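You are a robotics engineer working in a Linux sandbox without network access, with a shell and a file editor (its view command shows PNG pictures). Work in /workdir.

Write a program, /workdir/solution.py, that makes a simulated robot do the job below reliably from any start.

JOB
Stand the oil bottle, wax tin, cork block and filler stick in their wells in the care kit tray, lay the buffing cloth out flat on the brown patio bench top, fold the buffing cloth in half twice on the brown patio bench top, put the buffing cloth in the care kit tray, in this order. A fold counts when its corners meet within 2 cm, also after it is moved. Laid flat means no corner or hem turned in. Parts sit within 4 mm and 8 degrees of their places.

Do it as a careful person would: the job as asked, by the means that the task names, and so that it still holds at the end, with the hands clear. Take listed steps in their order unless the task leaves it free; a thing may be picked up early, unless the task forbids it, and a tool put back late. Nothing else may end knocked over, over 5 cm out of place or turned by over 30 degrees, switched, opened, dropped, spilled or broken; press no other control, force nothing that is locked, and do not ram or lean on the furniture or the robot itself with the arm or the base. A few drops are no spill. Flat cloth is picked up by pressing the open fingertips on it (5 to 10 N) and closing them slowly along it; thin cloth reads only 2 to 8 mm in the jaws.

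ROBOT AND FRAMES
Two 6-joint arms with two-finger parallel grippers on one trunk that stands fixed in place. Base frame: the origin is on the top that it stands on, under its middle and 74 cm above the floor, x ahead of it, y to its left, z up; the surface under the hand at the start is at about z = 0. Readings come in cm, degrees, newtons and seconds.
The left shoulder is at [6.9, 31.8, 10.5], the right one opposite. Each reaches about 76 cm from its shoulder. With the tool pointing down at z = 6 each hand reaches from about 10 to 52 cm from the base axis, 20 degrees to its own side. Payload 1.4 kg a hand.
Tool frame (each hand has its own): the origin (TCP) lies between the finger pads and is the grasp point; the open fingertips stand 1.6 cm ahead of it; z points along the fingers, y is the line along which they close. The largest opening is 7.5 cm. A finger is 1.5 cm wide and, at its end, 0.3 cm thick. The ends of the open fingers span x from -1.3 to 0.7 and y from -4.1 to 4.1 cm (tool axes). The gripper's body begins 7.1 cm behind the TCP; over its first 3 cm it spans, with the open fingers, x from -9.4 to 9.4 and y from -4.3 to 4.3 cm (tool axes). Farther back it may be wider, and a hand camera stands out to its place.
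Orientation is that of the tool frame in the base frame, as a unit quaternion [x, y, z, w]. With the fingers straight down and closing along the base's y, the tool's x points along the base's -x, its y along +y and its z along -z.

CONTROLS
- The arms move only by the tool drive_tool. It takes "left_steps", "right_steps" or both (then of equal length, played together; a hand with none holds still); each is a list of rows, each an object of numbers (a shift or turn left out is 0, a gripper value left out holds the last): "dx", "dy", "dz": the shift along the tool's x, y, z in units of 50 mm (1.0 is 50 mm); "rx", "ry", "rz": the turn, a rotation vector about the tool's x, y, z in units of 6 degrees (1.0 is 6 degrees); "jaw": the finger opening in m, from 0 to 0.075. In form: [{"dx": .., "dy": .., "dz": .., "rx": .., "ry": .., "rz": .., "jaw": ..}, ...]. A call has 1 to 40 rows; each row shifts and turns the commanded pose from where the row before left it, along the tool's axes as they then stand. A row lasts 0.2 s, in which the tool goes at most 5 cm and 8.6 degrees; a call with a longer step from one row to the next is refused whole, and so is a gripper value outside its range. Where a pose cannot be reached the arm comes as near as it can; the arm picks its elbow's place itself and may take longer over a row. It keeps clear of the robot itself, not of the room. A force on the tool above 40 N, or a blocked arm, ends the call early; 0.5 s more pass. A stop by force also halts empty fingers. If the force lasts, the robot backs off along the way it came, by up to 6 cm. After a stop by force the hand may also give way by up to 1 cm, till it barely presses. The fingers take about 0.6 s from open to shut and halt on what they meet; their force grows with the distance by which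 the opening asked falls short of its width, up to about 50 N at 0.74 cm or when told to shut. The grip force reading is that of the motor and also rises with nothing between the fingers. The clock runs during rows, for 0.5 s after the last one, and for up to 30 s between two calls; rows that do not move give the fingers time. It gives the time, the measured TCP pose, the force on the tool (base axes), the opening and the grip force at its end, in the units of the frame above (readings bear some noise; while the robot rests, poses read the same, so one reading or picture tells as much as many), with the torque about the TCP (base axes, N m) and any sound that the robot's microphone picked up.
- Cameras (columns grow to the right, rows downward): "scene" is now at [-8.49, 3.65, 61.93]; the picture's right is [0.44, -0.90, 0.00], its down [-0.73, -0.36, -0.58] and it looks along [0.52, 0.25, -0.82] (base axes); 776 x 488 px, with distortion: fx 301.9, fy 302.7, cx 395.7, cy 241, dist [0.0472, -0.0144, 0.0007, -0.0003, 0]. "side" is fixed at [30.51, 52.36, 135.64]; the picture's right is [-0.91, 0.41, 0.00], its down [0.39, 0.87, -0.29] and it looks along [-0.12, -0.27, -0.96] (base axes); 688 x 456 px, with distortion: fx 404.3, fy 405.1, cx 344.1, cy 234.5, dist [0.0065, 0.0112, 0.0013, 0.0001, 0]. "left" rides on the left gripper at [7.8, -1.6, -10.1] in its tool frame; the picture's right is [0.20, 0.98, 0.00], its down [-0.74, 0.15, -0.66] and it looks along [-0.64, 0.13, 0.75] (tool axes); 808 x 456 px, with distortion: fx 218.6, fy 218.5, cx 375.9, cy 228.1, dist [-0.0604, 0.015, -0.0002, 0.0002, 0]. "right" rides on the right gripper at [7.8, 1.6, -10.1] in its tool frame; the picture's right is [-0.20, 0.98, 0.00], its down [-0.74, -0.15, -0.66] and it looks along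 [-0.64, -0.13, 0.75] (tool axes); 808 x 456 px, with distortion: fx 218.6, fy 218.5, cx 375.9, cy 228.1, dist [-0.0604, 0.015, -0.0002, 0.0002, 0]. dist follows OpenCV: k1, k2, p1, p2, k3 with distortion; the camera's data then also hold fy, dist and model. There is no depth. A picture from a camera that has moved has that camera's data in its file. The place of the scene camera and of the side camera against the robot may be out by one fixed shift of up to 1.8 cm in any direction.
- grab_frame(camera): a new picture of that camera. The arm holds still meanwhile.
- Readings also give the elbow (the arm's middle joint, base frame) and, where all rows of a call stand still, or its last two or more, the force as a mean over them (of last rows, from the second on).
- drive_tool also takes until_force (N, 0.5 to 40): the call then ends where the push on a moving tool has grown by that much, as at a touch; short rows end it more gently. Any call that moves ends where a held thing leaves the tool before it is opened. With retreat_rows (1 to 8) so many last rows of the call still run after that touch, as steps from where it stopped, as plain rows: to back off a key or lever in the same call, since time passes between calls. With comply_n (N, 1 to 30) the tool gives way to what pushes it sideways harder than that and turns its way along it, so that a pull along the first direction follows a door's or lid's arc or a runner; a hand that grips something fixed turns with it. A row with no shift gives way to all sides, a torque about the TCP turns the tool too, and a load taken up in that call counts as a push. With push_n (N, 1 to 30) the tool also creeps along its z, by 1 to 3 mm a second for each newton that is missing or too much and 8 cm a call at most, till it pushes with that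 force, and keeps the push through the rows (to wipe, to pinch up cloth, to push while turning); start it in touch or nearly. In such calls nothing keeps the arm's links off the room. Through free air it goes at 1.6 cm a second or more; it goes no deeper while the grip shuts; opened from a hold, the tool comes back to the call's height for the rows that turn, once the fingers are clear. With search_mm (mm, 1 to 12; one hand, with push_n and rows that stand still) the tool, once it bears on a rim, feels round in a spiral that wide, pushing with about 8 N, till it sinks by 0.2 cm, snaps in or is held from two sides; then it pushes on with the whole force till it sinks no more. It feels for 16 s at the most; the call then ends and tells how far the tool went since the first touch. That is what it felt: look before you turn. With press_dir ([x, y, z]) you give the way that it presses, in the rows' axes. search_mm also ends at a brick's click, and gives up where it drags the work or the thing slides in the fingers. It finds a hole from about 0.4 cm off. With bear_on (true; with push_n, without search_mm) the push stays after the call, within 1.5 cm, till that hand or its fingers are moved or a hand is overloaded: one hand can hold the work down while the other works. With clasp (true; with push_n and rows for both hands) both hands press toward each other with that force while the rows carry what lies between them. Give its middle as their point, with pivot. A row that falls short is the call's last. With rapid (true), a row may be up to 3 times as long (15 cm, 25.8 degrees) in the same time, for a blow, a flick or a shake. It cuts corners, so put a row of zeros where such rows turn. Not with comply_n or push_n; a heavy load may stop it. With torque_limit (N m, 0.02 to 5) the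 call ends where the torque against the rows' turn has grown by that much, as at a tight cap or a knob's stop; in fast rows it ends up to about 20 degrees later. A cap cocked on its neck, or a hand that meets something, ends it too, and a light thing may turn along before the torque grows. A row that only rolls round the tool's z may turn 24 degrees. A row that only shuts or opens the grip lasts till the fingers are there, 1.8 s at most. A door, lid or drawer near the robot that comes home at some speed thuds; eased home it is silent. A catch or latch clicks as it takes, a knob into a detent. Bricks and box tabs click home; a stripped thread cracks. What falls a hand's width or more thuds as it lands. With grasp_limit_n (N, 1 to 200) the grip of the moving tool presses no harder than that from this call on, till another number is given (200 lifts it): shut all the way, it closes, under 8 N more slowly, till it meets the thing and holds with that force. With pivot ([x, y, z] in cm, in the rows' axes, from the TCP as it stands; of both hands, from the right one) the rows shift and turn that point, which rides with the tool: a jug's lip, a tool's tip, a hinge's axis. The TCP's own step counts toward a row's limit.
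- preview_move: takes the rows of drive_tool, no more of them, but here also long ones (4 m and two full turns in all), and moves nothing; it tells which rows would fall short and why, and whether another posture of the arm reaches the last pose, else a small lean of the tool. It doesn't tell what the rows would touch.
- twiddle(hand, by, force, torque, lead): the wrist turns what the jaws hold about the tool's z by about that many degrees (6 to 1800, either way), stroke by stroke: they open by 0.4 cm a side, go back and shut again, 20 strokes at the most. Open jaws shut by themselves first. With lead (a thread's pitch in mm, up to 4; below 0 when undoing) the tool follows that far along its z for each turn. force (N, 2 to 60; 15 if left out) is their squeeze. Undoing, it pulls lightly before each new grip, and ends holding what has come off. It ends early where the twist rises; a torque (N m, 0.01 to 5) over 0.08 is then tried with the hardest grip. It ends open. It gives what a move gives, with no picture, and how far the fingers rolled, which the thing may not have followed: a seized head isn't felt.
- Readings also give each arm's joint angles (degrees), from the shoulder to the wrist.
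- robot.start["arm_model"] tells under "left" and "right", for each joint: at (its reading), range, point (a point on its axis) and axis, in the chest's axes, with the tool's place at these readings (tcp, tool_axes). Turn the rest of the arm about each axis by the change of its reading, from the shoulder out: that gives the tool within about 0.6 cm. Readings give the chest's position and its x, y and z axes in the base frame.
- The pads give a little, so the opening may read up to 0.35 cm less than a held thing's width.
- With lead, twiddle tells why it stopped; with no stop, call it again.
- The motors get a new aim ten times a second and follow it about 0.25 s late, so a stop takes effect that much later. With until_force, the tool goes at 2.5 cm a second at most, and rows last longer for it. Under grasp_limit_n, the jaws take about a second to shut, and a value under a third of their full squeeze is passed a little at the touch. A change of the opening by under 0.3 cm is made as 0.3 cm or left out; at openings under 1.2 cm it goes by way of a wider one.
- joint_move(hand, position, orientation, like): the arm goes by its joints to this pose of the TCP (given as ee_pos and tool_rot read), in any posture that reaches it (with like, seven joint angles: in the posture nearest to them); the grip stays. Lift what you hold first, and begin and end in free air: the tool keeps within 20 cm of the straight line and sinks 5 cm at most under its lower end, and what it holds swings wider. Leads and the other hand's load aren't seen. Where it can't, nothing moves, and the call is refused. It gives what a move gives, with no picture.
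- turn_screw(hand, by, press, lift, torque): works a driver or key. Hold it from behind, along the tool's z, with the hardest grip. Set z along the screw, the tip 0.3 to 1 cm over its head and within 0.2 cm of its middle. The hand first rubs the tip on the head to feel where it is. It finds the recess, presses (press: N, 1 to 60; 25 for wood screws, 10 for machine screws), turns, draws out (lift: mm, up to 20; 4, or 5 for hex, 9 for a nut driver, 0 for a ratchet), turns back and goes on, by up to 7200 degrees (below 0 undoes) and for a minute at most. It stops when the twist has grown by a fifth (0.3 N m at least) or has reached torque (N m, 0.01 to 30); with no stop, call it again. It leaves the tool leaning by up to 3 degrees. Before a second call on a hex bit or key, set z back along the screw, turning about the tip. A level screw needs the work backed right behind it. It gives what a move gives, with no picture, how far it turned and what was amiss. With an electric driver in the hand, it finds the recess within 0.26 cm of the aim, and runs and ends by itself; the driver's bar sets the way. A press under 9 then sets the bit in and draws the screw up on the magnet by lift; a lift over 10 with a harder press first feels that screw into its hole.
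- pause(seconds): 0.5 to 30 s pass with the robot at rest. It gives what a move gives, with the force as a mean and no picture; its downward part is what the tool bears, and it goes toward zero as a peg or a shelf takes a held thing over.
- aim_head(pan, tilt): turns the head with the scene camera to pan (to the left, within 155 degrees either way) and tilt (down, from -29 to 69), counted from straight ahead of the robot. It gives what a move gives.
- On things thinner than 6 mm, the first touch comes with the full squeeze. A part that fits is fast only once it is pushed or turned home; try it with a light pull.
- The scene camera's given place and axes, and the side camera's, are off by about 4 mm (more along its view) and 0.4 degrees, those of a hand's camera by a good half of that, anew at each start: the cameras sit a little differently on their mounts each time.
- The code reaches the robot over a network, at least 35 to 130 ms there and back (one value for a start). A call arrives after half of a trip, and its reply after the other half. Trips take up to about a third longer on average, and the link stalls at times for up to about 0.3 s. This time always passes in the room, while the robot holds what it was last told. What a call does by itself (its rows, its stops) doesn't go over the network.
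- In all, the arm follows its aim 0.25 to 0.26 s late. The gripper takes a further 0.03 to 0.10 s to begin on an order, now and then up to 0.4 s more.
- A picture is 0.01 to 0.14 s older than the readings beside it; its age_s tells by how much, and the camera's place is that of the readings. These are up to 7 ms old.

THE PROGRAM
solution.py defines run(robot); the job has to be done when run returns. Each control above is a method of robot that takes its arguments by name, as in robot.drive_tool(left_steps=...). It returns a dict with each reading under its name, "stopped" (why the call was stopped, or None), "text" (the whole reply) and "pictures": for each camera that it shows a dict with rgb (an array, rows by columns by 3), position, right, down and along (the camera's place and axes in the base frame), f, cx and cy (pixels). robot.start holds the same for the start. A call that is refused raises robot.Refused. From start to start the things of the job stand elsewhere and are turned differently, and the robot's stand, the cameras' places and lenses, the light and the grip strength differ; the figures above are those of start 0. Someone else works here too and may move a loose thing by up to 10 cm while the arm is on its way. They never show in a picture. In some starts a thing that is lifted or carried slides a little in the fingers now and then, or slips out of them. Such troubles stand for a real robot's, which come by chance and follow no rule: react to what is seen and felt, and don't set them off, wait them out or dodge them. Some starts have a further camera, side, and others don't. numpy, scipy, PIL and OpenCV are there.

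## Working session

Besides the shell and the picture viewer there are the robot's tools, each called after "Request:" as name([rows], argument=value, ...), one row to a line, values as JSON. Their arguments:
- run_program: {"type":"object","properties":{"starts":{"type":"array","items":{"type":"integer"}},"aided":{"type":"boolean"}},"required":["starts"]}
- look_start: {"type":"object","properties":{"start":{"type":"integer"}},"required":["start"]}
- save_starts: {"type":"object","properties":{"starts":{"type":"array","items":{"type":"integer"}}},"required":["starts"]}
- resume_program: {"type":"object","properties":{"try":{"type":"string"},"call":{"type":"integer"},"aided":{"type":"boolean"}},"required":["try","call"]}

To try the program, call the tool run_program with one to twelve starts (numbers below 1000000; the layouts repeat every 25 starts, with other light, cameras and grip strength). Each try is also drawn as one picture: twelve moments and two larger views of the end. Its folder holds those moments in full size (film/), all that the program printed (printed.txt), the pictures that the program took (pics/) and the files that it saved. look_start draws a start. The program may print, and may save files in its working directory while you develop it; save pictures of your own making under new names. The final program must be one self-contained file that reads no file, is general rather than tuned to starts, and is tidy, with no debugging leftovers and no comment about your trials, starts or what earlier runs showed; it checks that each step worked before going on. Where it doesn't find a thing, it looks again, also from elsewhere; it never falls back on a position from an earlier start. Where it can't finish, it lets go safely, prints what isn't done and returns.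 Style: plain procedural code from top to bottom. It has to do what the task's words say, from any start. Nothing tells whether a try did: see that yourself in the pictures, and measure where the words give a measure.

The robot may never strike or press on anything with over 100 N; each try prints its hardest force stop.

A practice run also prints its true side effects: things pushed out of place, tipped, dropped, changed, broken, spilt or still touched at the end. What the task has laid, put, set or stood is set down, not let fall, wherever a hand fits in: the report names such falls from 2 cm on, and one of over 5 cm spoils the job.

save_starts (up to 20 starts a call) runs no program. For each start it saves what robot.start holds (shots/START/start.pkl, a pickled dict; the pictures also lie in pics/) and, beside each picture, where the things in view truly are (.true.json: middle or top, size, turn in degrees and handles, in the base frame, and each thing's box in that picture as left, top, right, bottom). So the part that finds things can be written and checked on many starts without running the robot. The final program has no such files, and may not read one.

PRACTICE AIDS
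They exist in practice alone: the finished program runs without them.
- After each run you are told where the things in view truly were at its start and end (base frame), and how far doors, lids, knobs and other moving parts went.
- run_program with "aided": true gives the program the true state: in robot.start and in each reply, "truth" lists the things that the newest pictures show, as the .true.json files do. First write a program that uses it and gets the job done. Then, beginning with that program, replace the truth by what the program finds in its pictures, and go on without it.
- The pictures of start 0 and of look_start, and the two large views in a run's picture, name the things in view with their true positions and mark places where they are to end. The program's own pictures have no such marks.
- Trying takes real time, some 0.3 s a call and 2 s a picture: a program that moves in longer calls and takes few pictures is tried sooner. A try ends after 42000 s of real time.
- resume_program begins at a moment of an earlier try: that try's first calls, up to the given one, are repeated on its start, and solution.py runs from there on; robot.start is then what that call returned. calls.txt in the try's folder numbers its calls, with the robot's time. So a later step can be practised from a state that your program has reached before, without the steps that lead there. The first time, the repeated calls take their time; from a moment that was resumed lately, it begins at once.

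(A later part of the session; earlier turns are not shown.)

```bash
cd /workdir; cat dev/src/00_head.py dev/src/10_geometry.py dev/src/40_motion.py
```

```text
"""Stock the care kit tray: stand four parts in their wells, then flatten, fold and stow the cloth.

Lengths are in cm and angles in degrees, in the robot's base frame unless said otherwise.
"""
import itertools
import math
from types import SimpleNamespace

import cv2
import numpy as np
from scipy.optimize import least_squares
from scipy.spatial.transform import Rotation

HANDS = ("left", "right")
UP = np.array([0.0, 0.0, 1.0])
DOWN = np.diag([-1.0, 1.0, -1.0])

# The arms: pan, shoulder, elbow, wrist pitch, wrist side and roll.
ARM_BASE = {"left": np.array([6.0, 30.0, 10.5]), "right": np.array([6.0, -30.0, 10.5])}
SHOULDER_OUT, UPPER_ARM, WRIST_LINK = 2.0, 26.4, 7.4
FOREARM = np.array([24.5, 0.0, 6.0])
TOOL_OFFSET = np.array([4.4, 0.0, 16.63])
FINGERTIP = np.array([0.1, 0.0, 1.6])
JOINT_LOW = np.array([-148.0, -88.0, -68.0, -178.0, -88.0, -118.0])
JOINT_HIGH = np.array([148.0, 118.0, 57.0, -2.0, 88.0, 118.0])
FRICTION_LAG = np.array([0.37, 1.12, 0.86, 0.78, 0.7, 0.74])
STIFFNESS = np.array([80.0, 80.0, 80.0, 10.0, 10.0, 10.0])
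# How far out an arm may be: its joints' zeros, its base's place, and its camera's place and aim.
ERROR_SPREAD = np.array([1.5, 1.5, 2.0, 2.5, 2.5, 4.0] + [2.0] * 3 + [0.15] * 3 + [0.3] * 3)
# Tool poses from which a hand's camera sees the tray: offset from the tray, pitch, side tilt and roll.
CALIBRATION_VIEWS = {
    "left": (((0, 4, 20), 22, 0, 0), ((12, -4, 19), 27, 0, 0), ((8, 8, 19), 22, 0, -40),
             ((-2, -12, 20), 25, 0, 50), ((-6, 0, 18), 15, 20, 0)),
    "right": (((0, -14, 22), 35, 0, 0), ((-10, -14, 20), 22, 0, 0), ((-12, -8, 22), 30, 0, -40),
              ((6, -20, 20), 27, 0, 50), ((6, -24, 24), 35, 30, 40)),
}

# The tray, in its own frame: the origin is under its middle, x points to the rack with the wells.
TRAY_HALF, TRAY_HEIGHT, TRAY_FLOOR, RACK_TOP = (16.5, 12.8), 3.6, 0.6, 2.3
BAY_CENTRE, BAY_HALF = np.array([-3.93, 0.0]), (11.94, 12.17)
RACK_CENTRE, RACK_HALF = np.array([12.2, 0.0]), (3.67, 12.17)
TRAY_WALLS = (((-16.19, 0), (0.31, 12.8)), ((8.27, 0), (0.26, 12.8)), ((16.19, 0), (0.31, 12.8)),
              ((0, -12.49), (16.5, 0.31)), ((0, 12.49), (16.5, 0.31)))

# Colours against the bench's, as logarithms (brightness when lit from above, red over green, green over blue),
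# and how loosely they hold: steel mirrors what is round it.
AMBER, BROWN, BLACK = (-0.1, 0.2, 0.3, 1), (-0.1, 0.02, 0.13, 1), (-0.35, -0.25, -0.25, 1)
STEEL, YELLOW, CORK = (0.15, -0.22, -0.12, 2.2), (0.31, -0.07, 0.7, 1), (0.25, -0.03, 0.11, 1)
GREY, GREEN, ORANGE = (0.5, -0.19, -0.17, 1), (0.1, -0.3, -0.16, 1), (0.24, 0.02, 0.16, 1)
SHADE = np.array([-0.75, 0.07, 0.06])
# The parts in the order of the job. A size is a radius or two half sides; grip is how far above the foot
# the fingers end; sure is the score from which a sighting counts.
# A profile runs from the foot to the top's middle: share of the size, height, colour from there on.
PARTS = (
    SimpleNamespace(name="oil bottle", size=(1.95,), height=10.4, grip=4.0, sure=0.95, well=(2.08,), seat=np.array([12.28, -8.85]),
                    profile=((1, 0, BROWN), (1, 7.25, AMBER), (0.59, 8.55, BLACK), (0.59, 10.4, BLACK), (0, 10.4, None))),
    SimpleNamespace(name="wax tin", size=(2.7,), height=3.8, grip=2.05, sure=1.0, well=(2.83,), seat=np.array([12.28, -2.23]),
                    profile=((1, 0, STEEL), (1, 3.8, None), (0.91, 3.8, YELLOW), (0, 3.8, None))),
    SimpleNamespace(name="cork block", size=(2.8, 1.8), height=3.8, grip=2.05, sure=1.25, well=(2.95, 1.95), seat=np.array([12.28, 5.02]),
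                    profile=((1, 0, CORK), (1, 3.8, CORK), (0, 3.8, None))),
    SimpleNamespace(name="filler stick", size=(0.9,), height=6.8, grip=4.3, sure=1.05, well=(1.03,), seat=np.array([12.28, 9.84]),
                    profile=((1, 0, GREY), (1, 2.0, GREEN), (1, 4.35, ORANGE), (1, 6.8, ORANGE), (0, 6.8, None))),
)
GRIP_FORCE, GRIP_SLACK, RELEASE_SLACK = 40.0, 2.4, 1.0
CLOTH_SIDE, PINCH_OPENING = 35.0, 4.0
# --------------------------------------------------------------------------- geometry


def rot(vector):
    """Rotation matrix of a rotation vector in degrees."""
    return cv2.Rodrigues(np.radians(np.asarray(vector, float)))[0]


def rotvec(matrix):
    """Rotation vector, in degrees, of a rotation matrix."""
    return np.degrees(cv2.Rodrigues(np.ascontiguousarray(matrix, float))[0].ravel())


def rot_x(angle):
    c, s = math.cos(math.radians(angle)), math.sin(math.radians(angle))
    return np.array([[1, 0, 0], [0, c, -s], [0, s, c]])


def rot_y(angle):
    c, s = math.cos(math.radians(angle)), math.sin(math.radians(angle))
    return np.array([[c, 0, s], [0, 1, 0], [-s, 0, c]])


def rot_z(angle):
    c, s = math.cos(math.radians(angle)), math.sin(math.radians(angle))
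    return np.array([[c, -s, 0], [s, c, 0], [0, 0, 1]])


def attitude(yaw, pitch=0.0):
    """Tool axes with level jaws, the fingers tipped from straight down towards the heading yaw."""
    return rot_z(yaw) @ rot_y(-pitch) @ DOWN


def norm(vector):
    return float(np.linalg.norm(vector))


def unit(vector):
    return np.asarray(vector, float) / max(norm(vector), 1e-9)


def heading(vector):
    return math.degrees(math.atan2(vector[1], vector[0]))


def direction(angle):
    return np.array([math.cos(math.radians(angle)), math.sin(math.radians(angle))])


def wrap(angle, period=360.0):
    return (angle + period / 2) % period - period / 2


def at_height(point, z):
    return np.array([point[0], point[1], z], float)


def compose(a, b):
    """Poses are pairs of position and axes; this is pose b, given in frame a, in a's parent frame."""
    return a[0] + a[1] @ b[0], a[1] @ b[1]


def invert(pose):
    return -pose[1].T @ pose[0], pose[1].T


def nudge(pose, change):
    """The pose shifted by change[:3] and turned by change[3:], both in the parent's axes."""
    return pose[0] + change[:3], rot(change[3:6]) @ pose[1]


def blend(a, b, share):
    return a[0] + (b[0] - a[0]) * share, a[1] @ rot(rotvec(a[1].T @ b[1]) * share)


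def place_points(pose, points):
    return np.asarray(points) @ pose[1].T + pose[0]


def grid_points(xs, ys, cell, z=0.0):
    """A level grid of points; x grows with the rows and y with the columns."""
    x, y = np.mgrid[xs[0]:xs[1] + cell / 2:cell, ys[0]:ys[1] + cell / 2:cell]
    return np.stack([x, y, np.full(x.shape, float(z))], -1)


# --------------------------------------------------------------------------- arm model


def tip_pose(point, axes):
    """The tool's pose with the fingertips at a point."""
    return np.asarray(point, float) - axes @ FINGERTIP, axes


def tip_of(pose):
    return pose[0] + pose[1] @ FINGERTIP


def chain(hand, q):
    """Elbow, wrist and tool pose for the joint angles (all zero: upper arm upright, tool down)."""
    axes = rot_z(q[0])
    point = ARM_BASE[hand] + axes[:, 0] * SHOULDER_OUT
    axes = axes @ rot_y(q[1])
    elbow = point + axes[:, 2] * UPPER_ARM
    axes = axes @ rot_y(q[2])
    wrist = elbow + axes @ FOREARM
    axes = axes @ rot_y(q[3])
    point = wrist - axes[:, 2] * WRIST_LINK
    axes = axes @ rot_x(q[4]) @ rot_z(q[5]) @ DOWN
    return elbow, wrist, (point + axes @ TOOL_OFFSET, axes)


def forward(hand, q):
    return chain(hand, q)[2]


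def inverse(hand, pose):
    """Joint angles for a tool pose, or None beyond the arm's length."""
    point = pose[0] - pose[1] @ TOOL_OFFSET - ARM_BASE[hand]
    pan = heading(point)
    m = rot_z(-pan) @ pose[1] @ DOWN
    pitch = math.atan2(m[0, 2], m[2, 2])
    out = math.hypot(point[0], point[1]) - SHOULDER_OUT + WRIST_LINK * math.sin(pitch)
    up = point[2] + WRIST_LINK * math.cos(pitch)
    fore = math.hypot(FOREARM[0], FOREARM[2])
    cosine = (out ** 2 + up ** 2 - UPPER_ARM ** 2 - fore ** 2) / (2 * UPPER_ARM * fore)
    if abs(cosine) > 1:
        return None
    bend = math.acos(cosine)
    shoulder = math.atan2(out, up) - math.atan2(fore * math.sin(bend), UPPER_ARM + fore * cosine)
    elbow = bend - math.atan2(FOREARM[0], FOREARM[2])
    side, roll = -math.asin(max(-1.0, min(1.0, m[1, 2]))), math.atan2(m[1, 0], m[1, 1])
    return np.r_[pan, np.degrees([shoulder, elbow, pitch - shoulder - elbow, side, roll])]


def true_pose(job, hand, q, errors=None):
    """Where the tool really is at these joint readings, by the calibration."""
    errors = job.errors[hand] if errors is None else errors
    position, axes = forward(hand, q + errors[:6])
    return position + errors[6:9], axes


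def camera_pose(job, hand, q, errors=None):
    errors = job.errors[hand] if errors is None else errors
    return compose(true_pose(job, hand, q, errors), nudge(job.mount[hand], errors[9:15]))


def joint_low(height):
    """The joints' lower limits for a tool at this height; high up, the arm mustn't be quite stretched."""
    return JOINT_LOW + (0, 0, np.clip((height - 14) / 2.5, 0, 12), 0, 0, 0)


def joints_for(job, hand, pose, margin=2.5):
    """The joint readings at which the tool really has this pose, or None if it can't get there."""
    q = inverse(hand, (pose[0] - job.errors[hand][6:9], pose[1]))
    if q is None:
        return None
    q = q - job.errors[hand][:6]
    return q if np.all(q > joint_low(pose[0][2]) + margin) and np.all(q < JOINT_HIGH - margin) else None


# --------------------------------------------------------------------------- cameras


def given_pose(picture):
    u, _, v = np.linalg.svd(np.array([picture["right"], picture["down"], picture["along"]]).T)
    return np.array(picture["position"], float), u @ v


def make_view(picture):
    """A picture with its lens and its camera's pose."""
    return SimpleNamespace(
        rgb=np.ascontiguousarray(picture["rgb"]), pose=given_pose(picture), given=given_pose(picture),
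        focal=np.array([picture["f"], picture.get("fy", picture["f"])]),
        centre=np.array([picture["cx"], picture["cy"]]),
        dist=np.array(picture.get("dist", np.zeros(5)), float), hidden=np.zeros(picture["rgb"].shape[:2], bool))


def project(view, points, pose=None):
    """Pixel positions of points; those behind the camera land far outside the picture."""
    position, axes = pose or view.pose
    local = (np.asarray(points, float) - position) @ axes
    depth = np.maximum(local[..., 2], 1e-3)
    x, y = local[..., 0] / depth, local[..., 1] / depth
    k1, k2, p1, p2, k3 = view.dist
    r2 = np.minimum(x * x + y * y, 4 if k2 < 0 else 9)
    gain = 1 + r2 * (k1 + r2 * (k2 + r2 * k3))
    u = x * gain + 2 * p1 * x * y + p2 * (r2 + 2 * x * x)
    v = y * gain + 2 * p2 * x * y + p1 * (r2 + 2 * y * y)
    return np.stack([u, v], -1) * view.focal + view.centre


def rays(view, pixels):
    pixels = np.asarray(pixels, float)
    matrix = np.array([[view.focal[0], 0, view.centre[0]], [0, view.focal[1], view.centre[1]], [0, 0, 1]])
    flat = cv2.undistortPointsIter(pixels.reshape(-1, 1, 2), matrix, view.dist, None, None, (3, 30, 1e-5))
    return np.concatenate([flat.reshape(pixels.shape), np.ones(pixels.shape[:-1] + (1,))], -1) @ view.pose[1].T


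def on_plane(view, pixels, z):
    """The points at height z that the pixels show."""
    ray = rays(view, pixels)
    return view.pose[0] + ray * ((z - view.pose[0][2]) / np.minimum(ray[..., 2], -1e-3))[..., None]


def sample(image, pixels, outside=0.0):
    """Interpolated values of a float image at an array of pixel positions."""
    pixels = np.asarray(pixels, np.float32)
    count = pixels.size // 2
    flat = np.zeros((count // 1024 + 1, 1024, 2), np.float32)
    flat.reshape(-1, 2)[:count] = np.clip(pixels.reshape(-1, 2), -1e4, 1e4)
    values = cv2.remap(image, flat, None, cv2.INTER_LINEAR, borderValue=(outside,) * 3)
    return values.reshape(-1, *image.shape[2:])[:count].reshape(pixels.shape[:-1] + image.shape[2:])


def visible(view, pixels):
    """Which pixels lie in the picture and aren't behind the robot's own hand."""
    return sample(view.hidden.astype(np.float32), pixels, 1.0) < 0.01


def smooth(view, sigma):
    return cv2.GaussianBlur(view.rgb.astype(np.float32), (0, 0), sigma)


def find_edges(view, image, points, tangents, normals, signs, reach):
    """Search across each model edge for the step in the image that it should make.

    The image rises along the normal where the sign is 1 and falls where it is -1; with several
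    channels, the strongest step of any kind counts. Gives the indices of the edges that were found,
    their pixels and the unit normals in the picture.
    """
    pixels = project(view, points)
    along = project(view, points + 0.02 * tangents) - pixels
    across = np.c_[-along[:, 1], along[:, 0]] / (np.linalg.norm(along, axis=1)[:, None] + 1e-12)
    across *= np.sign(((project(view, points + 0.02 * normals) - pixels) * across).sum(1))[:, None]
    usable = np.flatnonzero((signs != 0) & visible(view, pixels + 3 * across) & visible(view, pixels - 3 * across))
    offsets = np.arange(-reach - 0.5, reach + 0.51, 0.25)
    profile = sample(image, pixels[usable, None] + offsets[:, None] * across[usable, None])
    slope = profile[:, 4:] - profile[:, :-4]
    slope = np.linalg.norm(slope, axis=2) if slope.ndim == 3 else slope * signs[usable, None]
    offsets = offsets[2:-2]
    best = np.argmax(slope * np.exp(-0.5 * (offsets / reach) ** 2), axis=1)
    inner, row = np.clip(best, 1, len(offsets) - 2), np.arange(len(usable))
    before, peak, after = slope[row, inner - 1], slope[row, inner], slope[row, inner + 1]
    shift = offsets[inner] + 0.25 * np.clip((before - after) / (2 * (before - 2 * peak + after) - 1e-6), -1, 1)
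    good = (best == inner) & (peak > 2)
    found = usable[good]
    return found, pixels[found] + shift[good, None] * across[found], across[found]
# --------------------------------------------------------------------------- moving


class Trouble(Exception):
    """A step didn't go as planned; its text says how."""


def read_pose(reading, hand):
    return np.array(reading[hand + "_ee_pos"], float), Rotation.from_quat(reading[hand + "_tool_rot"]).as_matrix()


def note(job, reading):
    """Keep the readings of a reply."""
    job.reading = reading
    for hand, side in zip(HANDS, (-1, 1)):
        j = reading[hand + "_joint angles"]
        job.q[hand] = np.array([side * j[0], j[1], j[3] - 90, j[4] - 90, -side * (j[5] - 90), -side * j[6]])


def tool(job, hand):
    return true_pose(job, hand, job.q[hand])


def width(job, hand):
    return job.reading[hand + "_width"]


def reachable(job, hand, pose):
    return joints_for(job, hand, pose) is not None


def row_between(a, b):
    shift, turn = a[1].T @ (b[0] - a[0]) / 5, rotvec(a[1].T @ b[1]) / 6
    return dict(zip(("dx", "dy", "dz", "rx", "ry", "rz"), np.r_[shift, turn].tolist()))


def steps_between(a, b, step, turn):
    return max(norm(b[0] - a[0]) / step, norm(rotvec(a[1].T @ b[1])) / turn)


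def drive(job, rows, **options):
    """Play rows; a call that is stopped or falls short leaves the arms commanded to where they are."""
    note(job, job.robot.drive_tool(**{hand + "_steps": steps for hand, steps in rows.items()}, **options))
    problem = job.reading["stopped"] or next((line for line in job.reading["text"].splitlines() if "out of reach" in line), None)
    if problem:
        job.command.update({hand: read_pose(job.reading, hand) for hand in rows})
        raise Trouble(problem)


def send(job, commands, jaws=None, **options):
    """Play equally long lists of commanded poses, splitting the steps that are too long for a row.

    jaws gives a hand's opening, or a list of openings for its steps.
    """
    rows = {hand: [] for hand in commands}
    openings = {hand: np.atleast_1d(opening) for hand, opening in (jaws or {}).items()}
    for k, poses in enumerate(zip(*commands.values())):
        pieces = 1 + int(max(steps_between(job.command[hand], pose, 4.8, 8.3) for hand, pose in zip(commands, poses)))
        for hand, pose in zip(commands, poses):
            between = [blend(job.command[hand], pose, piece / pieces) for piece in range(pieces + 1)]
            rows[hand] += [row_between(a, b) for a, b in zip(between, between[1:])]
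            job.command[hand] = pose
            if k < len(openings.get(hand, ())):
                rows[hand][-pieces]["jaw"] = min(float(openings[hand][k]), 7.5) / 100
    for first in range(0, len(next(iter(rows.values()))), 40):
        drive(job, {hand: rows[hand][first:first + 40] for hand in rows}, **options)


def give(hand, q, force):
    """How far the soft joints give way when the fingertips bear down with a force."""
    tips = [tip_of(forward(hand, q + 0.1 * step))[2] for step in np.r_[np.zeros((1, 6)), np.eye(6)]]
    return np.degrees(force * np.degrees((np.array(tips[1:]) - tips[0]) / 0.1) / 100 / STIFFNESS)


def keeps_apart(job, paths):
    """Whether the arms stay clear of each other along these paths, or at least come no nearer than they are."""
    least = min(0.8, arm_gap(job, job.q) - 0.3)
    return all(arm_gap(job, {**job.q, **dict(zip(paths, step))}) > least for step in zip(*paths.values()))


def follow(job, paths, jaws=None, forces=None, **options):
    """Take the joints through equally long paths, each command leading by the joint's friction.

    forces tells for each step how hard the fingertips are to bear down.
    """
    if not keeps_apart(job, paths):
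        raise Trouble("the arms would meet")
    commands = {}
    for hand, path in paths.items():
        previous, commanded = job.q[hand], inverse(hand, job.command[hand])
        lead = 0 if commanded is None else np.clip(commanded - previous, -FRICTION_LAG, FRICTION_LAG)
        commands[hand] = []
        for k, q in enumerate(path):
            aim = q - give(hand, q, forces[k]) if forces else q
            moves = np.abs(aim - previous) > 0.04
            lead, previous = np.where(moves, np.sign(aim - previous) * FRICTION_LAG, lead), np.where(moves, aim, previous)
            commands[hand].append(forward(hand, aim + lead))
    send(job, commands, jaws, **options)


def learn_drift(job, hand, q, share=0.25):
    """After a free move to these joint angles, correct what the arm is believed to be commanded to."""
    wanted, reached = forward(hand, q), forward(hand, job.q[hand])
    miss = np.r_[reached[0] - wanted[0], rotvec(reached[1] @ wanted[1].T)]
    job.command[hand] = nudge(job.command[hand], miss * max(share, 0.8 * (norm(miss[:3]) > 0.6)))
    return norm(miss[:3])


def eased(length):
    """Shares of a way of so many full steps, with shorter steps at both ends."""
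    speeds = np.r_[0.35, 0.7, np.ones(max(0, math.ceil(length - 1.8))), 0.6, 0.3] if length > 1 else np.ones(2)
    return np.cumsum(speeds) / speeds.sum()


def must_reach(job, hand, pose):
    q = joints_for(job, hand, pose, -8)
    if q is None:
        raise Trouble(f"the {hand} hand can't reach {pose[0].round(1)}")
    return np.clip(q, JOINT_LOW, JOINT_HIGH)


def glide(job, routes, step=2.5, jaws=None):
    """Move the hands in straight lines through their routes' poses, in step with each other."""
    routes = {hand: [tool(job, hand), *route] for hand, route in routes.items()}
    legs = np.max([[steps_between(a, b, step, 6) + 1e-6 for a, b in zip(route, route[1:])] for route in routes.values()], axis=0)
    marks = np.interp(eased(legs.sum()) * legs.sum(), np.r_[0, np.cumsum(legs)], np.arange(len(legs) + 1))
    places = [(min(int(mark), len(legs) - 1), mark) for mark in marks]
    follow(job, {hand: [must_reach(job, hand, blend(route[leg], route[leg + 1], mark - leg)) for leg, mark in places]
                 for hand, route in routes.items()}, jaws)


def joint_paths(job, routes, step=3.5):
    """Paths that turn each joint evenly from one pose of a route to the next, in step with each other."""
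    stops = {hand: np.array([job.q[hand], *(must_reach(job, hand, pose) for pose in route)]) for hand, route in routes.items()}
    legs = 1e-6
    for hand, qs in stops.items():
        poses = [[forward(hand, q) for q in np.linspace(a, b, 5)] for a, b in zip(qs, qs[1:])]
        legs = np.maximum(legs, [4 * max(steps_between(a, b, step, 7) for a, b in zip(leg, leg[1:])) for leg in poses])
    marks = eased(legs.sum()) * legs.sum()
    return {hand: np.array([np.interp(marks, np.r_[0, np.cumsum(legs)], joint) for joint in qs.T]).T
            for hand, qs in stops.items()}


def raised(job, hand, pose, height):
    """The pose lifted straight up till the fingertips are at least at that height."""
    tip = tip_of(pose)
    return pose if tip[2] >= height else nearest_pose(job, hand, at_height(tip, height), pose[1], joints_for(job, hand, pose))


def spare_room(job, hand, path, opening):
    """By how much a path clears everything beyond the berth that is wanted; that is less near its two ends."""
    poses = [true_pose(job, hand, q) for q in (job.q[hand], *path)]
    tips, room = np.array([tip_of(pose) for pose in poses]), clearance(job, hand, poses, opening)
    spare = []
    for values, wanted in ((room, 2.5), (tips[:, 2], 6.0)):
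        allowed = [values[end] - 0.3 + 0.4 * np.linalg.norm(tips[:, :2] - tips[end, :2], axis=1) for end in (0, -1)]
        spare.append((values - np.minimum(wanted, np.min(allowed, axis=0))).min())
    return min(spare)


def travel(job, goals, jaws=None):
    """Take the hands to their goals through free air, going as high as it takes to clear everything."""
    options = []
    for height in (0, 8, 10.5, 13, 16, 20, 25, 30):
        paths = joint_paths(job, {hand: [raised(job, hand, pose, height * share) for pose, share in (
            (tool(job, hand), 0.5), (tool(job, hand), 1), (goal, 1), (goal, 0.5), (goal, 0))] for hand, goal in goals.items()})
        options.append((min(spare_room(job, hand, path, max(width(job, hand), (jaws or {}).get(hand, 0)))
                            for hand, path in paths.items()), paths))
        if options[-1][0] >= 0:
            break
    spare, paths = max(options, key=lambda option: option[0])
    if spare < -1.2:
        raise Trouble("there is no free way for the hand")
    if len(goals) == 2 and not keeps_apart(job, paths):
        for hand in HANDS if keeps_apart(job, {"left": paths["left"]}) else HANDS[::-1]:
            travel(job, {hand: goals[hand]}, jaws and {hand: jaws[hand]})
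        return
    follow(job, paths, jaws)
    if max(learn_drift(job, hand, path[-1]) for hand, path in paths.items()) > 3.5:
        raise Trouble("a hand didn't get to its place")


def carry(job, routes, axes=None, step=2.5):
    """Move the fingertips in straight lines through points, the tools keeping as near as they can to these axes."""
    poses = {hand: [] for hand in routes}
    for hand, route in routes.items():
        start, q = tool(job, hand), job.q[hand]
        points = np.array([tip_of(start), *route], float)
        for along in np.arange(1, 3 * len(route) + 1) / 3:
            tip = np.array([np.interp(along, np.arange(len(points)), values) for values in points.T])
            wanted = blend(start, (start[0], axes[hand]), min(1.0, along / min(2, len(route))))[1] if axes else start[1]
            poses[hand].append(nearest_pose(job, hand, tip, wanted, q))
            q = must_reach(job, hand, poses[hand][-1])
    follow(job, joint_paths(job, poses, step))


def set_jaws(job, openings, **options):
    """Open or shut the fingers of still hands through these lists of openings."""
    drive(job, {hand: [{"jaw": min(opening, 7.5) / 100} for opening in steps] for hand, steps in openings.items()}, **options)


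def bearing(hand, point):
    return heading(point[:2] - ARM_BASE[hand][:2])


def within_reach(job, hand, pose, margin=4.0):
    """The pose, with the tool tipped outward by as little as it takes for the arm to get there."""
    axis = -rot_z(bearing(hand, pose[0]))[:, 1]
    for tip in np.arange(0, 100, 1.5):
        tipped = pose[0], rot(axis * tip) @ pose[1]
        if joints_for(job, hand, tipped, margin) is not None:
            return tipped
    raise Trouble(f"the {hand} hand can't reach {pose[0].round(1)}")


def nearest_pose(job, hand, tip, axes, q=None):
    """The pose with the fingertips at a point whose axes come as near to these as the arm allows."""
    if joints_for(job, hand, tip_pose(tip, axes), 7) is not None:
        return tip_pose(tip, axes)
    low, high = joint_low(tip[2] + 1.6) + 7, JOINT_HIGH - 7
    q = np.array([bearing(hand, tip), 20, -10, -60, 0, 0]) if q is None else np.clip(q, low + 0.1, high - 0.1)

    def misfit(q):
        pose = true_pose(job, hand, q)
        out = (pose[0] - pose[1] @ TOOL_OFFSET - ARM_BASE[hand])[:2] @ direction(q[0])
        return np.r_[(tip_of(pose) - tip) * 60, rotvec(pose[1] @ axes.T), 30 * max(0, 5 - out)]

    pose = true_pose(job, hand, least_squares(misfit, q, bounds=(low, high), max_nfev=40, ftol=1e-4).x)
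    if norm(tip_of(pose) - tip) > 0.5:
        raise Trouble(f"the {hand} hand can't reach {np.round(tip, 1)}")
    return pose


def easy_pose(job, hand, point, roll=0.0, pitch=0.0):
    """The tool at a point, tipped outward by that pitch or as much more as it takes to get there."""
    point = np.asarray(point, float)
    return within_reach(job, hand, (point, rot_z(bearing(hand, point)) @ rot_y(-pitch) @ rot_z(roll) @ DOWN))


def rest_pose(job, hand, angle=None):
    """Raised and turned outward, clear of the work and of the scene camera's view of it."""
    angle = (55 if hand == "left" else -70) if angle is None else angle
    return easy_pose(job, hand, at_height(ARM_BASE[hand][:2] + 30 * direction(angle), 24), pitch=30)


def park(job, hands=HANDS):
    away = {hand: rest_pose(job, hand) for hand in hands if norm(rest_pose(job, hand)[0] - tool(job, hand)[0]) > 3}
    if away:
        travel(job, away)
```

```bash
cd /workdir; cat dev/src/70_cloth.py dev/src/72_pinch.py
```

```text
# --------------------------------------------------------------------------- seeing the cloth


def yellowness(view):
    """Near 1 on the cloth, near 0 on wood and on white."""
    r, g, b = cv2.split(smooth(view, 0.7))
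    return np.clip(((g - b) / (g + b + 12) - 0.2) / 0.24, 0, 1) * np.clip((g / (r + 3) - 0.56) / 0.08, 0, 1)


def cloth_shape(job, view, z=0.2, cell=0.2):
    """The largest yellow patch, the tin aside, mapped on the level z, or None. Its outline runs anticlockwise."""
    tin = PARTS[1]
    hide_part(view, tin, seat_pose(job, tin))
    ground = grid_points((-25, 75), (-75, 100), cell, z)
    mask = sample(yellowness(view) * ~view.hidden, project(view, ground)) > 0.5
    mask = cv2.morphologyEx(mask.astype(np.uint8), cv2.MORPH_OPEN, np.ones((3, 3)))
    mask = cv2.morphologyEx(mask, cv2.MORPH_CLOSE, np.ones((5, 5)))
    contour = max(cv2.findContours(mask, cv2.RETR_EXTERNAL, cv2.CHAIN_APPROX_NONE)[0], key=cv2.contourArea, default=None)
    if contour is None or cv2.contourArea(contour) * cell ** 2 < 40:
        return None
    mask = cv2.drawContours(np.zeros_like(mask), [contour], 0, 1, -1)
    points = ground[mask > 0][:, :2]
    return SimpleNamespace(outline=ground[contour[:, 0, 1], contour[:, 0, 0], :2], points=points, middle=points.mean(0),
                           cover=len(points) * (cell / CLOTH_SIDE) ** 2, cell=cell, origin=ground[0, 0, :2], level=z,
                           depth=cv2.distanceTransform(mask, cv2.DIST_L2, 5) * cell)


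def depth_in(shape, points):
    """How far points lie inside the shape's outline."""
    return sample(shape.depth, ((points - shape.origin) / shape.cell)[..., ::-1])


def see_cloth(job):
    """Get the arms out of the way and look for the cloth: on the bench first, then to the sides."""
    park(job)
    shape = cloth_shape(job, look_towards(job, (36, -18)))
    if shape and shape.middle[1] < 25:
        return shape
    travel(job, {"left": rest_pose(job, "left", 0)})
    for place in ((10, 60), (30, 40), (30, -45)):
        shape = cloth_shape(job, look_towards(job, place))
        if shape:
            return shape
    raise Trouble("the cloth isn't in sight")


def aiming_error(job, hand, shape):
    """How far the fingertips truly are from where they are reckoned, by the cloth's outline in the hand's picture."""
    view, tip = look(job, hand), tip_of(tool(job, hand))
    ground = grid_points((-7, 7), (-7, 7), 0.25, shape.level).reshape(-1, 3) + at_height(tip, 0)
    ground = ground[visible(view, project(view, ground))]
    yellow = sample(yellowness(view), project(view, ground)) > 0.5
    shifts = grid_points((-1.6, 1.6), (-1.6, 1.6), 0.1).reshape(-1, 3)
    wrong = ((depth_in(shape, ground[:, :2] + shifts[:, None, :2]) > shape.cell / 2) != yellow).sum(1) * 0.25 ** 2
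    best = np.argmin(wrong + (shifts ** 2).sum(1))
    job.trace("aim", hand, shifts[best, :2], round(wrong[best], 1), round(wrong[len(shifts) // 2], 1))
    return shifts[best] if wrong[best] < 8 else np.zeros(3)


def sharp_corners(outline, most=125):
    """Indices of the points where an outline turns a corner of at most so many degrees."""
    ahead, behind = np.roll(outline, -18, 0) - outline, np.roll(outline, 18, 0) - outline
    angles = np.degrees(np.arctan2(ahead[:, 0] * behind[:, 1] - ahead[:, 1] * behind[:, 0], (ahead * behind).sum(1))) % 360
    angles += np.arange(len(angles)) * 1e-6
    least = np.min([np.roll(angles, shift) for shift in range(-15, 16)], axis=0)
    return np.flatnonzero((angles == least) & (angles < most))


def stretches(outline, corners, first, way):
    """Stretches of an outline from one of its corners, one way round: where each ends, how far it bows, and if at a corner."""
    order = (first + way * np.arange(len(outline) // 2)) % len(outline)
    points = outline[order] - outline[first]
    lengths = np.linalg.norm(points, axis=1) + 1e-9
    bows = np.tril(np.abs(points[:, None, 0] * points[:, 1] - points[:, None, 1] * points[:, 0]) / lengths[:, None]).max(1)
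    ends = {*np.flatnonzero(np.isin(order, corners)), *(np.argmax(lengths > length) for length in (21, 24.5, 28, 31.5))}
    return [(outline[order[end]], bows[end], order[end] in corners) for end in ends if 19 < lengths[end] < CLOTH_SIDE + 3]


def four_sides(shape):
    """The quadrilateral that fits a shape: its corners, anticlockwise from the far left, the sides that follow them,
    and how much cloth is missing at each corner."""
    centre, size, angle = cv2.minAreaRect(shape.outline.astype(np.float32))
    corners = cv2.boxPoints((centre, size, angle)).astype(float)
    turn = wrap(angle, 90)
    corners = corners[np.argsort([(heading(corner - centre) - turn) % 360 for corner in corners])]
    for band in (4.0, 2.0, 1.2):
        lines = []
        for a, b in zip(corners, np.roll(corners, -1, 0)):
            along, out = (shape.outline - a) @ unit(b - a) / norm(b - a), (shape.outline - a) @ direction(heading(b - a) - 90)
            points = shape.outline[(np.abs(along - 0.5) < 0.42) & (np.abs(out) < band)]
            dx, dy, x, y = cv2.fitLine(np.r_[points, [a, b]].astype(np.float32), cv2.DIST_L1, 0, 0.01, 0.01).ravel()
            lines.append((-dy, dx, dy * x - dx * y))
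        crossings = np.cross(np.roll(lines, 1, 0), lines)
        corners = crossings[:, :2] / crossings[:, 2:]
    gaps = np.linalg.norm(shape.points - corners[:, None], axis=-1).min(1)
    return SimpleNamespace(corners=corners, sides=np.linalg.norm(np.roll(corners, -1, 0) - corners, axis=1), gaps=gaps)
# --------------------------------------------------------------------------- pinching the cloth


def pinch_pose(job, hand, point, yaw, room=1.2):
    """The most upright clear pose with level fingertips on a point and the tool turned to a heading, or None."""
    level = float(ground_level(job, at_height(point, 0)))
    for pitch in sorted(range(-36, 41, 4), key=lambda pitch: abs(pitch - 1)):
        poses = [tip_pose(at_height(point, level + z), attitude(yaw, pitch)) for z in (0, 4)]
        if all(joints_for(job, hand, pose, 6) is not None for pose in poses) and clearance(job, hand, poses, 5).min() > room:
            return poses[0]
    return None


def pinch_near(job, hand, shape, target, yaw, margin, skews):
    """The cost and pose of the best pinch near a point of the outline, with both fingertips well on the cloth.

    skews gives the cost of each turn of the tool away from the heading yaw.
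    """
    points = shape.points[np.linalg.norm(shape.points - target, axis=1) < 8]
    options = []
    for skew, cost in skews.items():
        across = direction(yaw + skew + 90) * PINCH_OPENING / 2
        fits = np.min([depth_in(shape, points + side * across) for side in (-1, 0, 1)], axis=0) > margin
        if fits.any():
            point = points[np.argmin(np.linalg.norm(points - target, axis=1) + 100 * ~fits)]
            pose = pinch_pose(job, hand, point, yaw + skew)
            if pose:
                failures = sum(norm(point - spot) < 2.5 for spot in job.failed_spots)
                options.append((cost + norm(point - target) + 5 * (1 + pose[1][2, 2]) + 4 * failures, pose))
    return min(options, key=lambda option: option[0], default=(math.inf, None))


def yaw_of(pose):
    return wrap(heading(pose[1][:, 1]) - 90)


def press(job, spots, force, heights=(3, 2, 1.2, 0.6, 0.2)):
    """Bring the fingertips down at these poses and bear down."""
    follow(job, {hand: [must_reach(job, hand, above(pose, z)) for z in (*heights, 0.1, 0.1, 0.1)]
                 for hand, pose in spots.items()}, forces=[0] * len(heights) + [force / 2, force, force])


def pinch(job, spots, force=7.0):
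    """Press the open fingertips on the cloth at these poses and close them along it."""
    press(job, spots, force)
    for _ in range(4):
        try:
            return set_jaws(job, {hand: [*np.linspace(width(job, hand), 1.3, 5)[1:], 0]
                                  if width(job, hand) > 1.7 else [0] * 5 for hand in spots}, grasp_limit_n=200)
        except Trouble:
            press(job, spots, force, ())


def holds_cloth(job, hand):
    return 0.185 < width(job, hand) < 3


def let_go(job, hands, opening=PINCH_OPENING, rise=6.0):
    """Open the fingers and lift them off the cloth."""
    set_jaws(job, {hand: [opening] for hand in hands})
    carry(job, {hand: [tip_of(tool(job, hand)) + rise * UP] for hand in hands}, step=2)


def stroke(job, spots, shifts, jaws=None):
    """Press the fingertips lightly on the cloth at these poses and slide them along the bench."""
    paths = {}
    for hand, pose in spots.items():
        poses = [pose] + [nearest_pose(job, hand, tip_of(pose) + at_height(share * shifts[hand], 0.1), pose[1], job.q[hand])
                          for share in np.linspace(0.2, 1, 5)]
        last = np.argmin(np.r_[clearance(job, hand, poses[1:], PINCH_OPENING + 0.5), 0] > 0.9)
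        paths[hand] = [must_reach(job, hand, poses[min(k, last)]) for k in range(1, 6)]
    follow(job, paths, jaws, [3.0] * 5)
    carry(job, {hand: [tip_of(tool(job, hand)) + 6 * UP] for hand in spots}, step=2)


def take(job, shape, spots, aim=True):
    """Pinch the cloth at these poses; a hand that comes up empty tries again a little further in."""
    job.failed_spots += [tip_of(pose)[:2] for pose in spots.values()]
    travel(job, {hand: above(pose, 4) for hand, pose in spots.items()}, dict.fromkeys(spots, PINCH_OPENING))
    if aim:
        note(job, job.robot.pause(seconds=0.5))
        spots = {hand: (pose[0] - aiming_error(job, hand, shape), pose[1]) for hand, pose in spots.items()}
    for attempt in range(1, 4):
        pinch(job, spots)
        spots = {hand: (pose[0] + at_height(0.6 * unit(shape.middle - tip_of(pose)[:2]), 0), pose[1])
                 for hand, pose in spots.items() if not holds_cloth(job, hand)}
        if not spots:
            return
        let_go(job, spots, PINCH_OPENING + 0.4 * attempt, 3.5)
    raise Trouble("the fingers don't get hold of the cloth")


def landing_pose(job, hand, point, yaw):
    """A clear pose with level fingertips on a point, turned from this heading by as little as the arm needs."""
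    for turn in sorted(range(-112, 113, 8), key=abs):
        pose = pinch_pose(job, hand, point, yaw + turn, 1.5)
        if pose:
            return pose
    raise Trouble(f"the {hand} hand can't get down at {np.round(point, 1)}")


def lay_start(landing, way, height, swing=0.0):
    """Where the fingertips wait before they lay the cloth along a way that ends at the landing pose."""
    return tip_of(landing) + at_height(swing * unit(way) - way, height + swing / 4)


def draw_down(job, landings, way, height, swing=0.0):
    """Draw the hanging cloth down along the bench; a swing back first makes its lower edge land further behind."""
    shares, levels = np.array([(0, 0.11, 0.4, 0.69, 0.89, 0.99, 1), (1, 0.91, 0.74, 0.54, 0.3, 0.1, 0)])
    curve = np.c_[np.outer(shares - 1, way), np.maximum(levels * height, 1.5)]
    lengths = np.r_[0, np.cumsum(np.linalg.norm(np.diff(curve, axis=0), axis=1))]
    marks = np.r_[np.arange(0 if swing else 2, lengths[-1] - 4, 3.9), lengths[-1] - np.array([3.5, 1.6, 0.5, 0])]
    offsets = [at_height(share * swing * unit(way) - way, height + swing / 4) for share in (0.62, 0.24) if swing]
    offsets += list(np.array([np.interp(marks, lengths, values) for values in curve.T]).T)
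    paths = {}
    for hand, landing in landings.items():
        start, paths[hand] = tool(job, hand), [job.q[hand]]
        for offset, share in zip(offsets, np.clip((np.arange(len(offsets)) - 1) / (len(offsets) - 4), 0, 1)):
            pose = nearest_pose(job, hand, tip_of(landing) + offset, blend(start, landing, share)[1], paths[hand][-1])
            paths[hand].append(must_reach(job, hand, pose))
    follow(job, {hand: path[1:] for hand, path in paths.items()})


def put_cloth_down(job):
    """After a mishap, lower what the hands may still hold, beside the tray or where they are, and get them clear."""
    for _ in range(4):
        tips = {hand: tip_of(tool(job, hand)) for hand in HANDS}
        high = {hand: tip for hand, tip in tips.items() if width(job, hand) < 3 and tip[2] > 6}
        try:
            if high:
                middle = np.mean(list(high.values()), axis=0)
                shift = at_height((36, -20) if len(high) == 2 or "right" in high else (30, left_lane(job) - 8), middle[2]) - middle
                shift *= middle[1] < 40
                carry(job, {hand: [tip + shift, at_height(tip + shift, 4)] for hand, tip in high.items()},
                      {hand: attitude(bearing(hand, tip + shift), 20) for hand, tip in high.items()})
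            low = [hand for hand in HANDS if width(job, hand) < 3 or tip_of(tool(job, hand))[2] < 3]
            return let_go(job, low) if low else None
        except Trouble:
            pass
    set_jaws(job, {hand: [PINCH_OPENING] for hand in HANDS})
```

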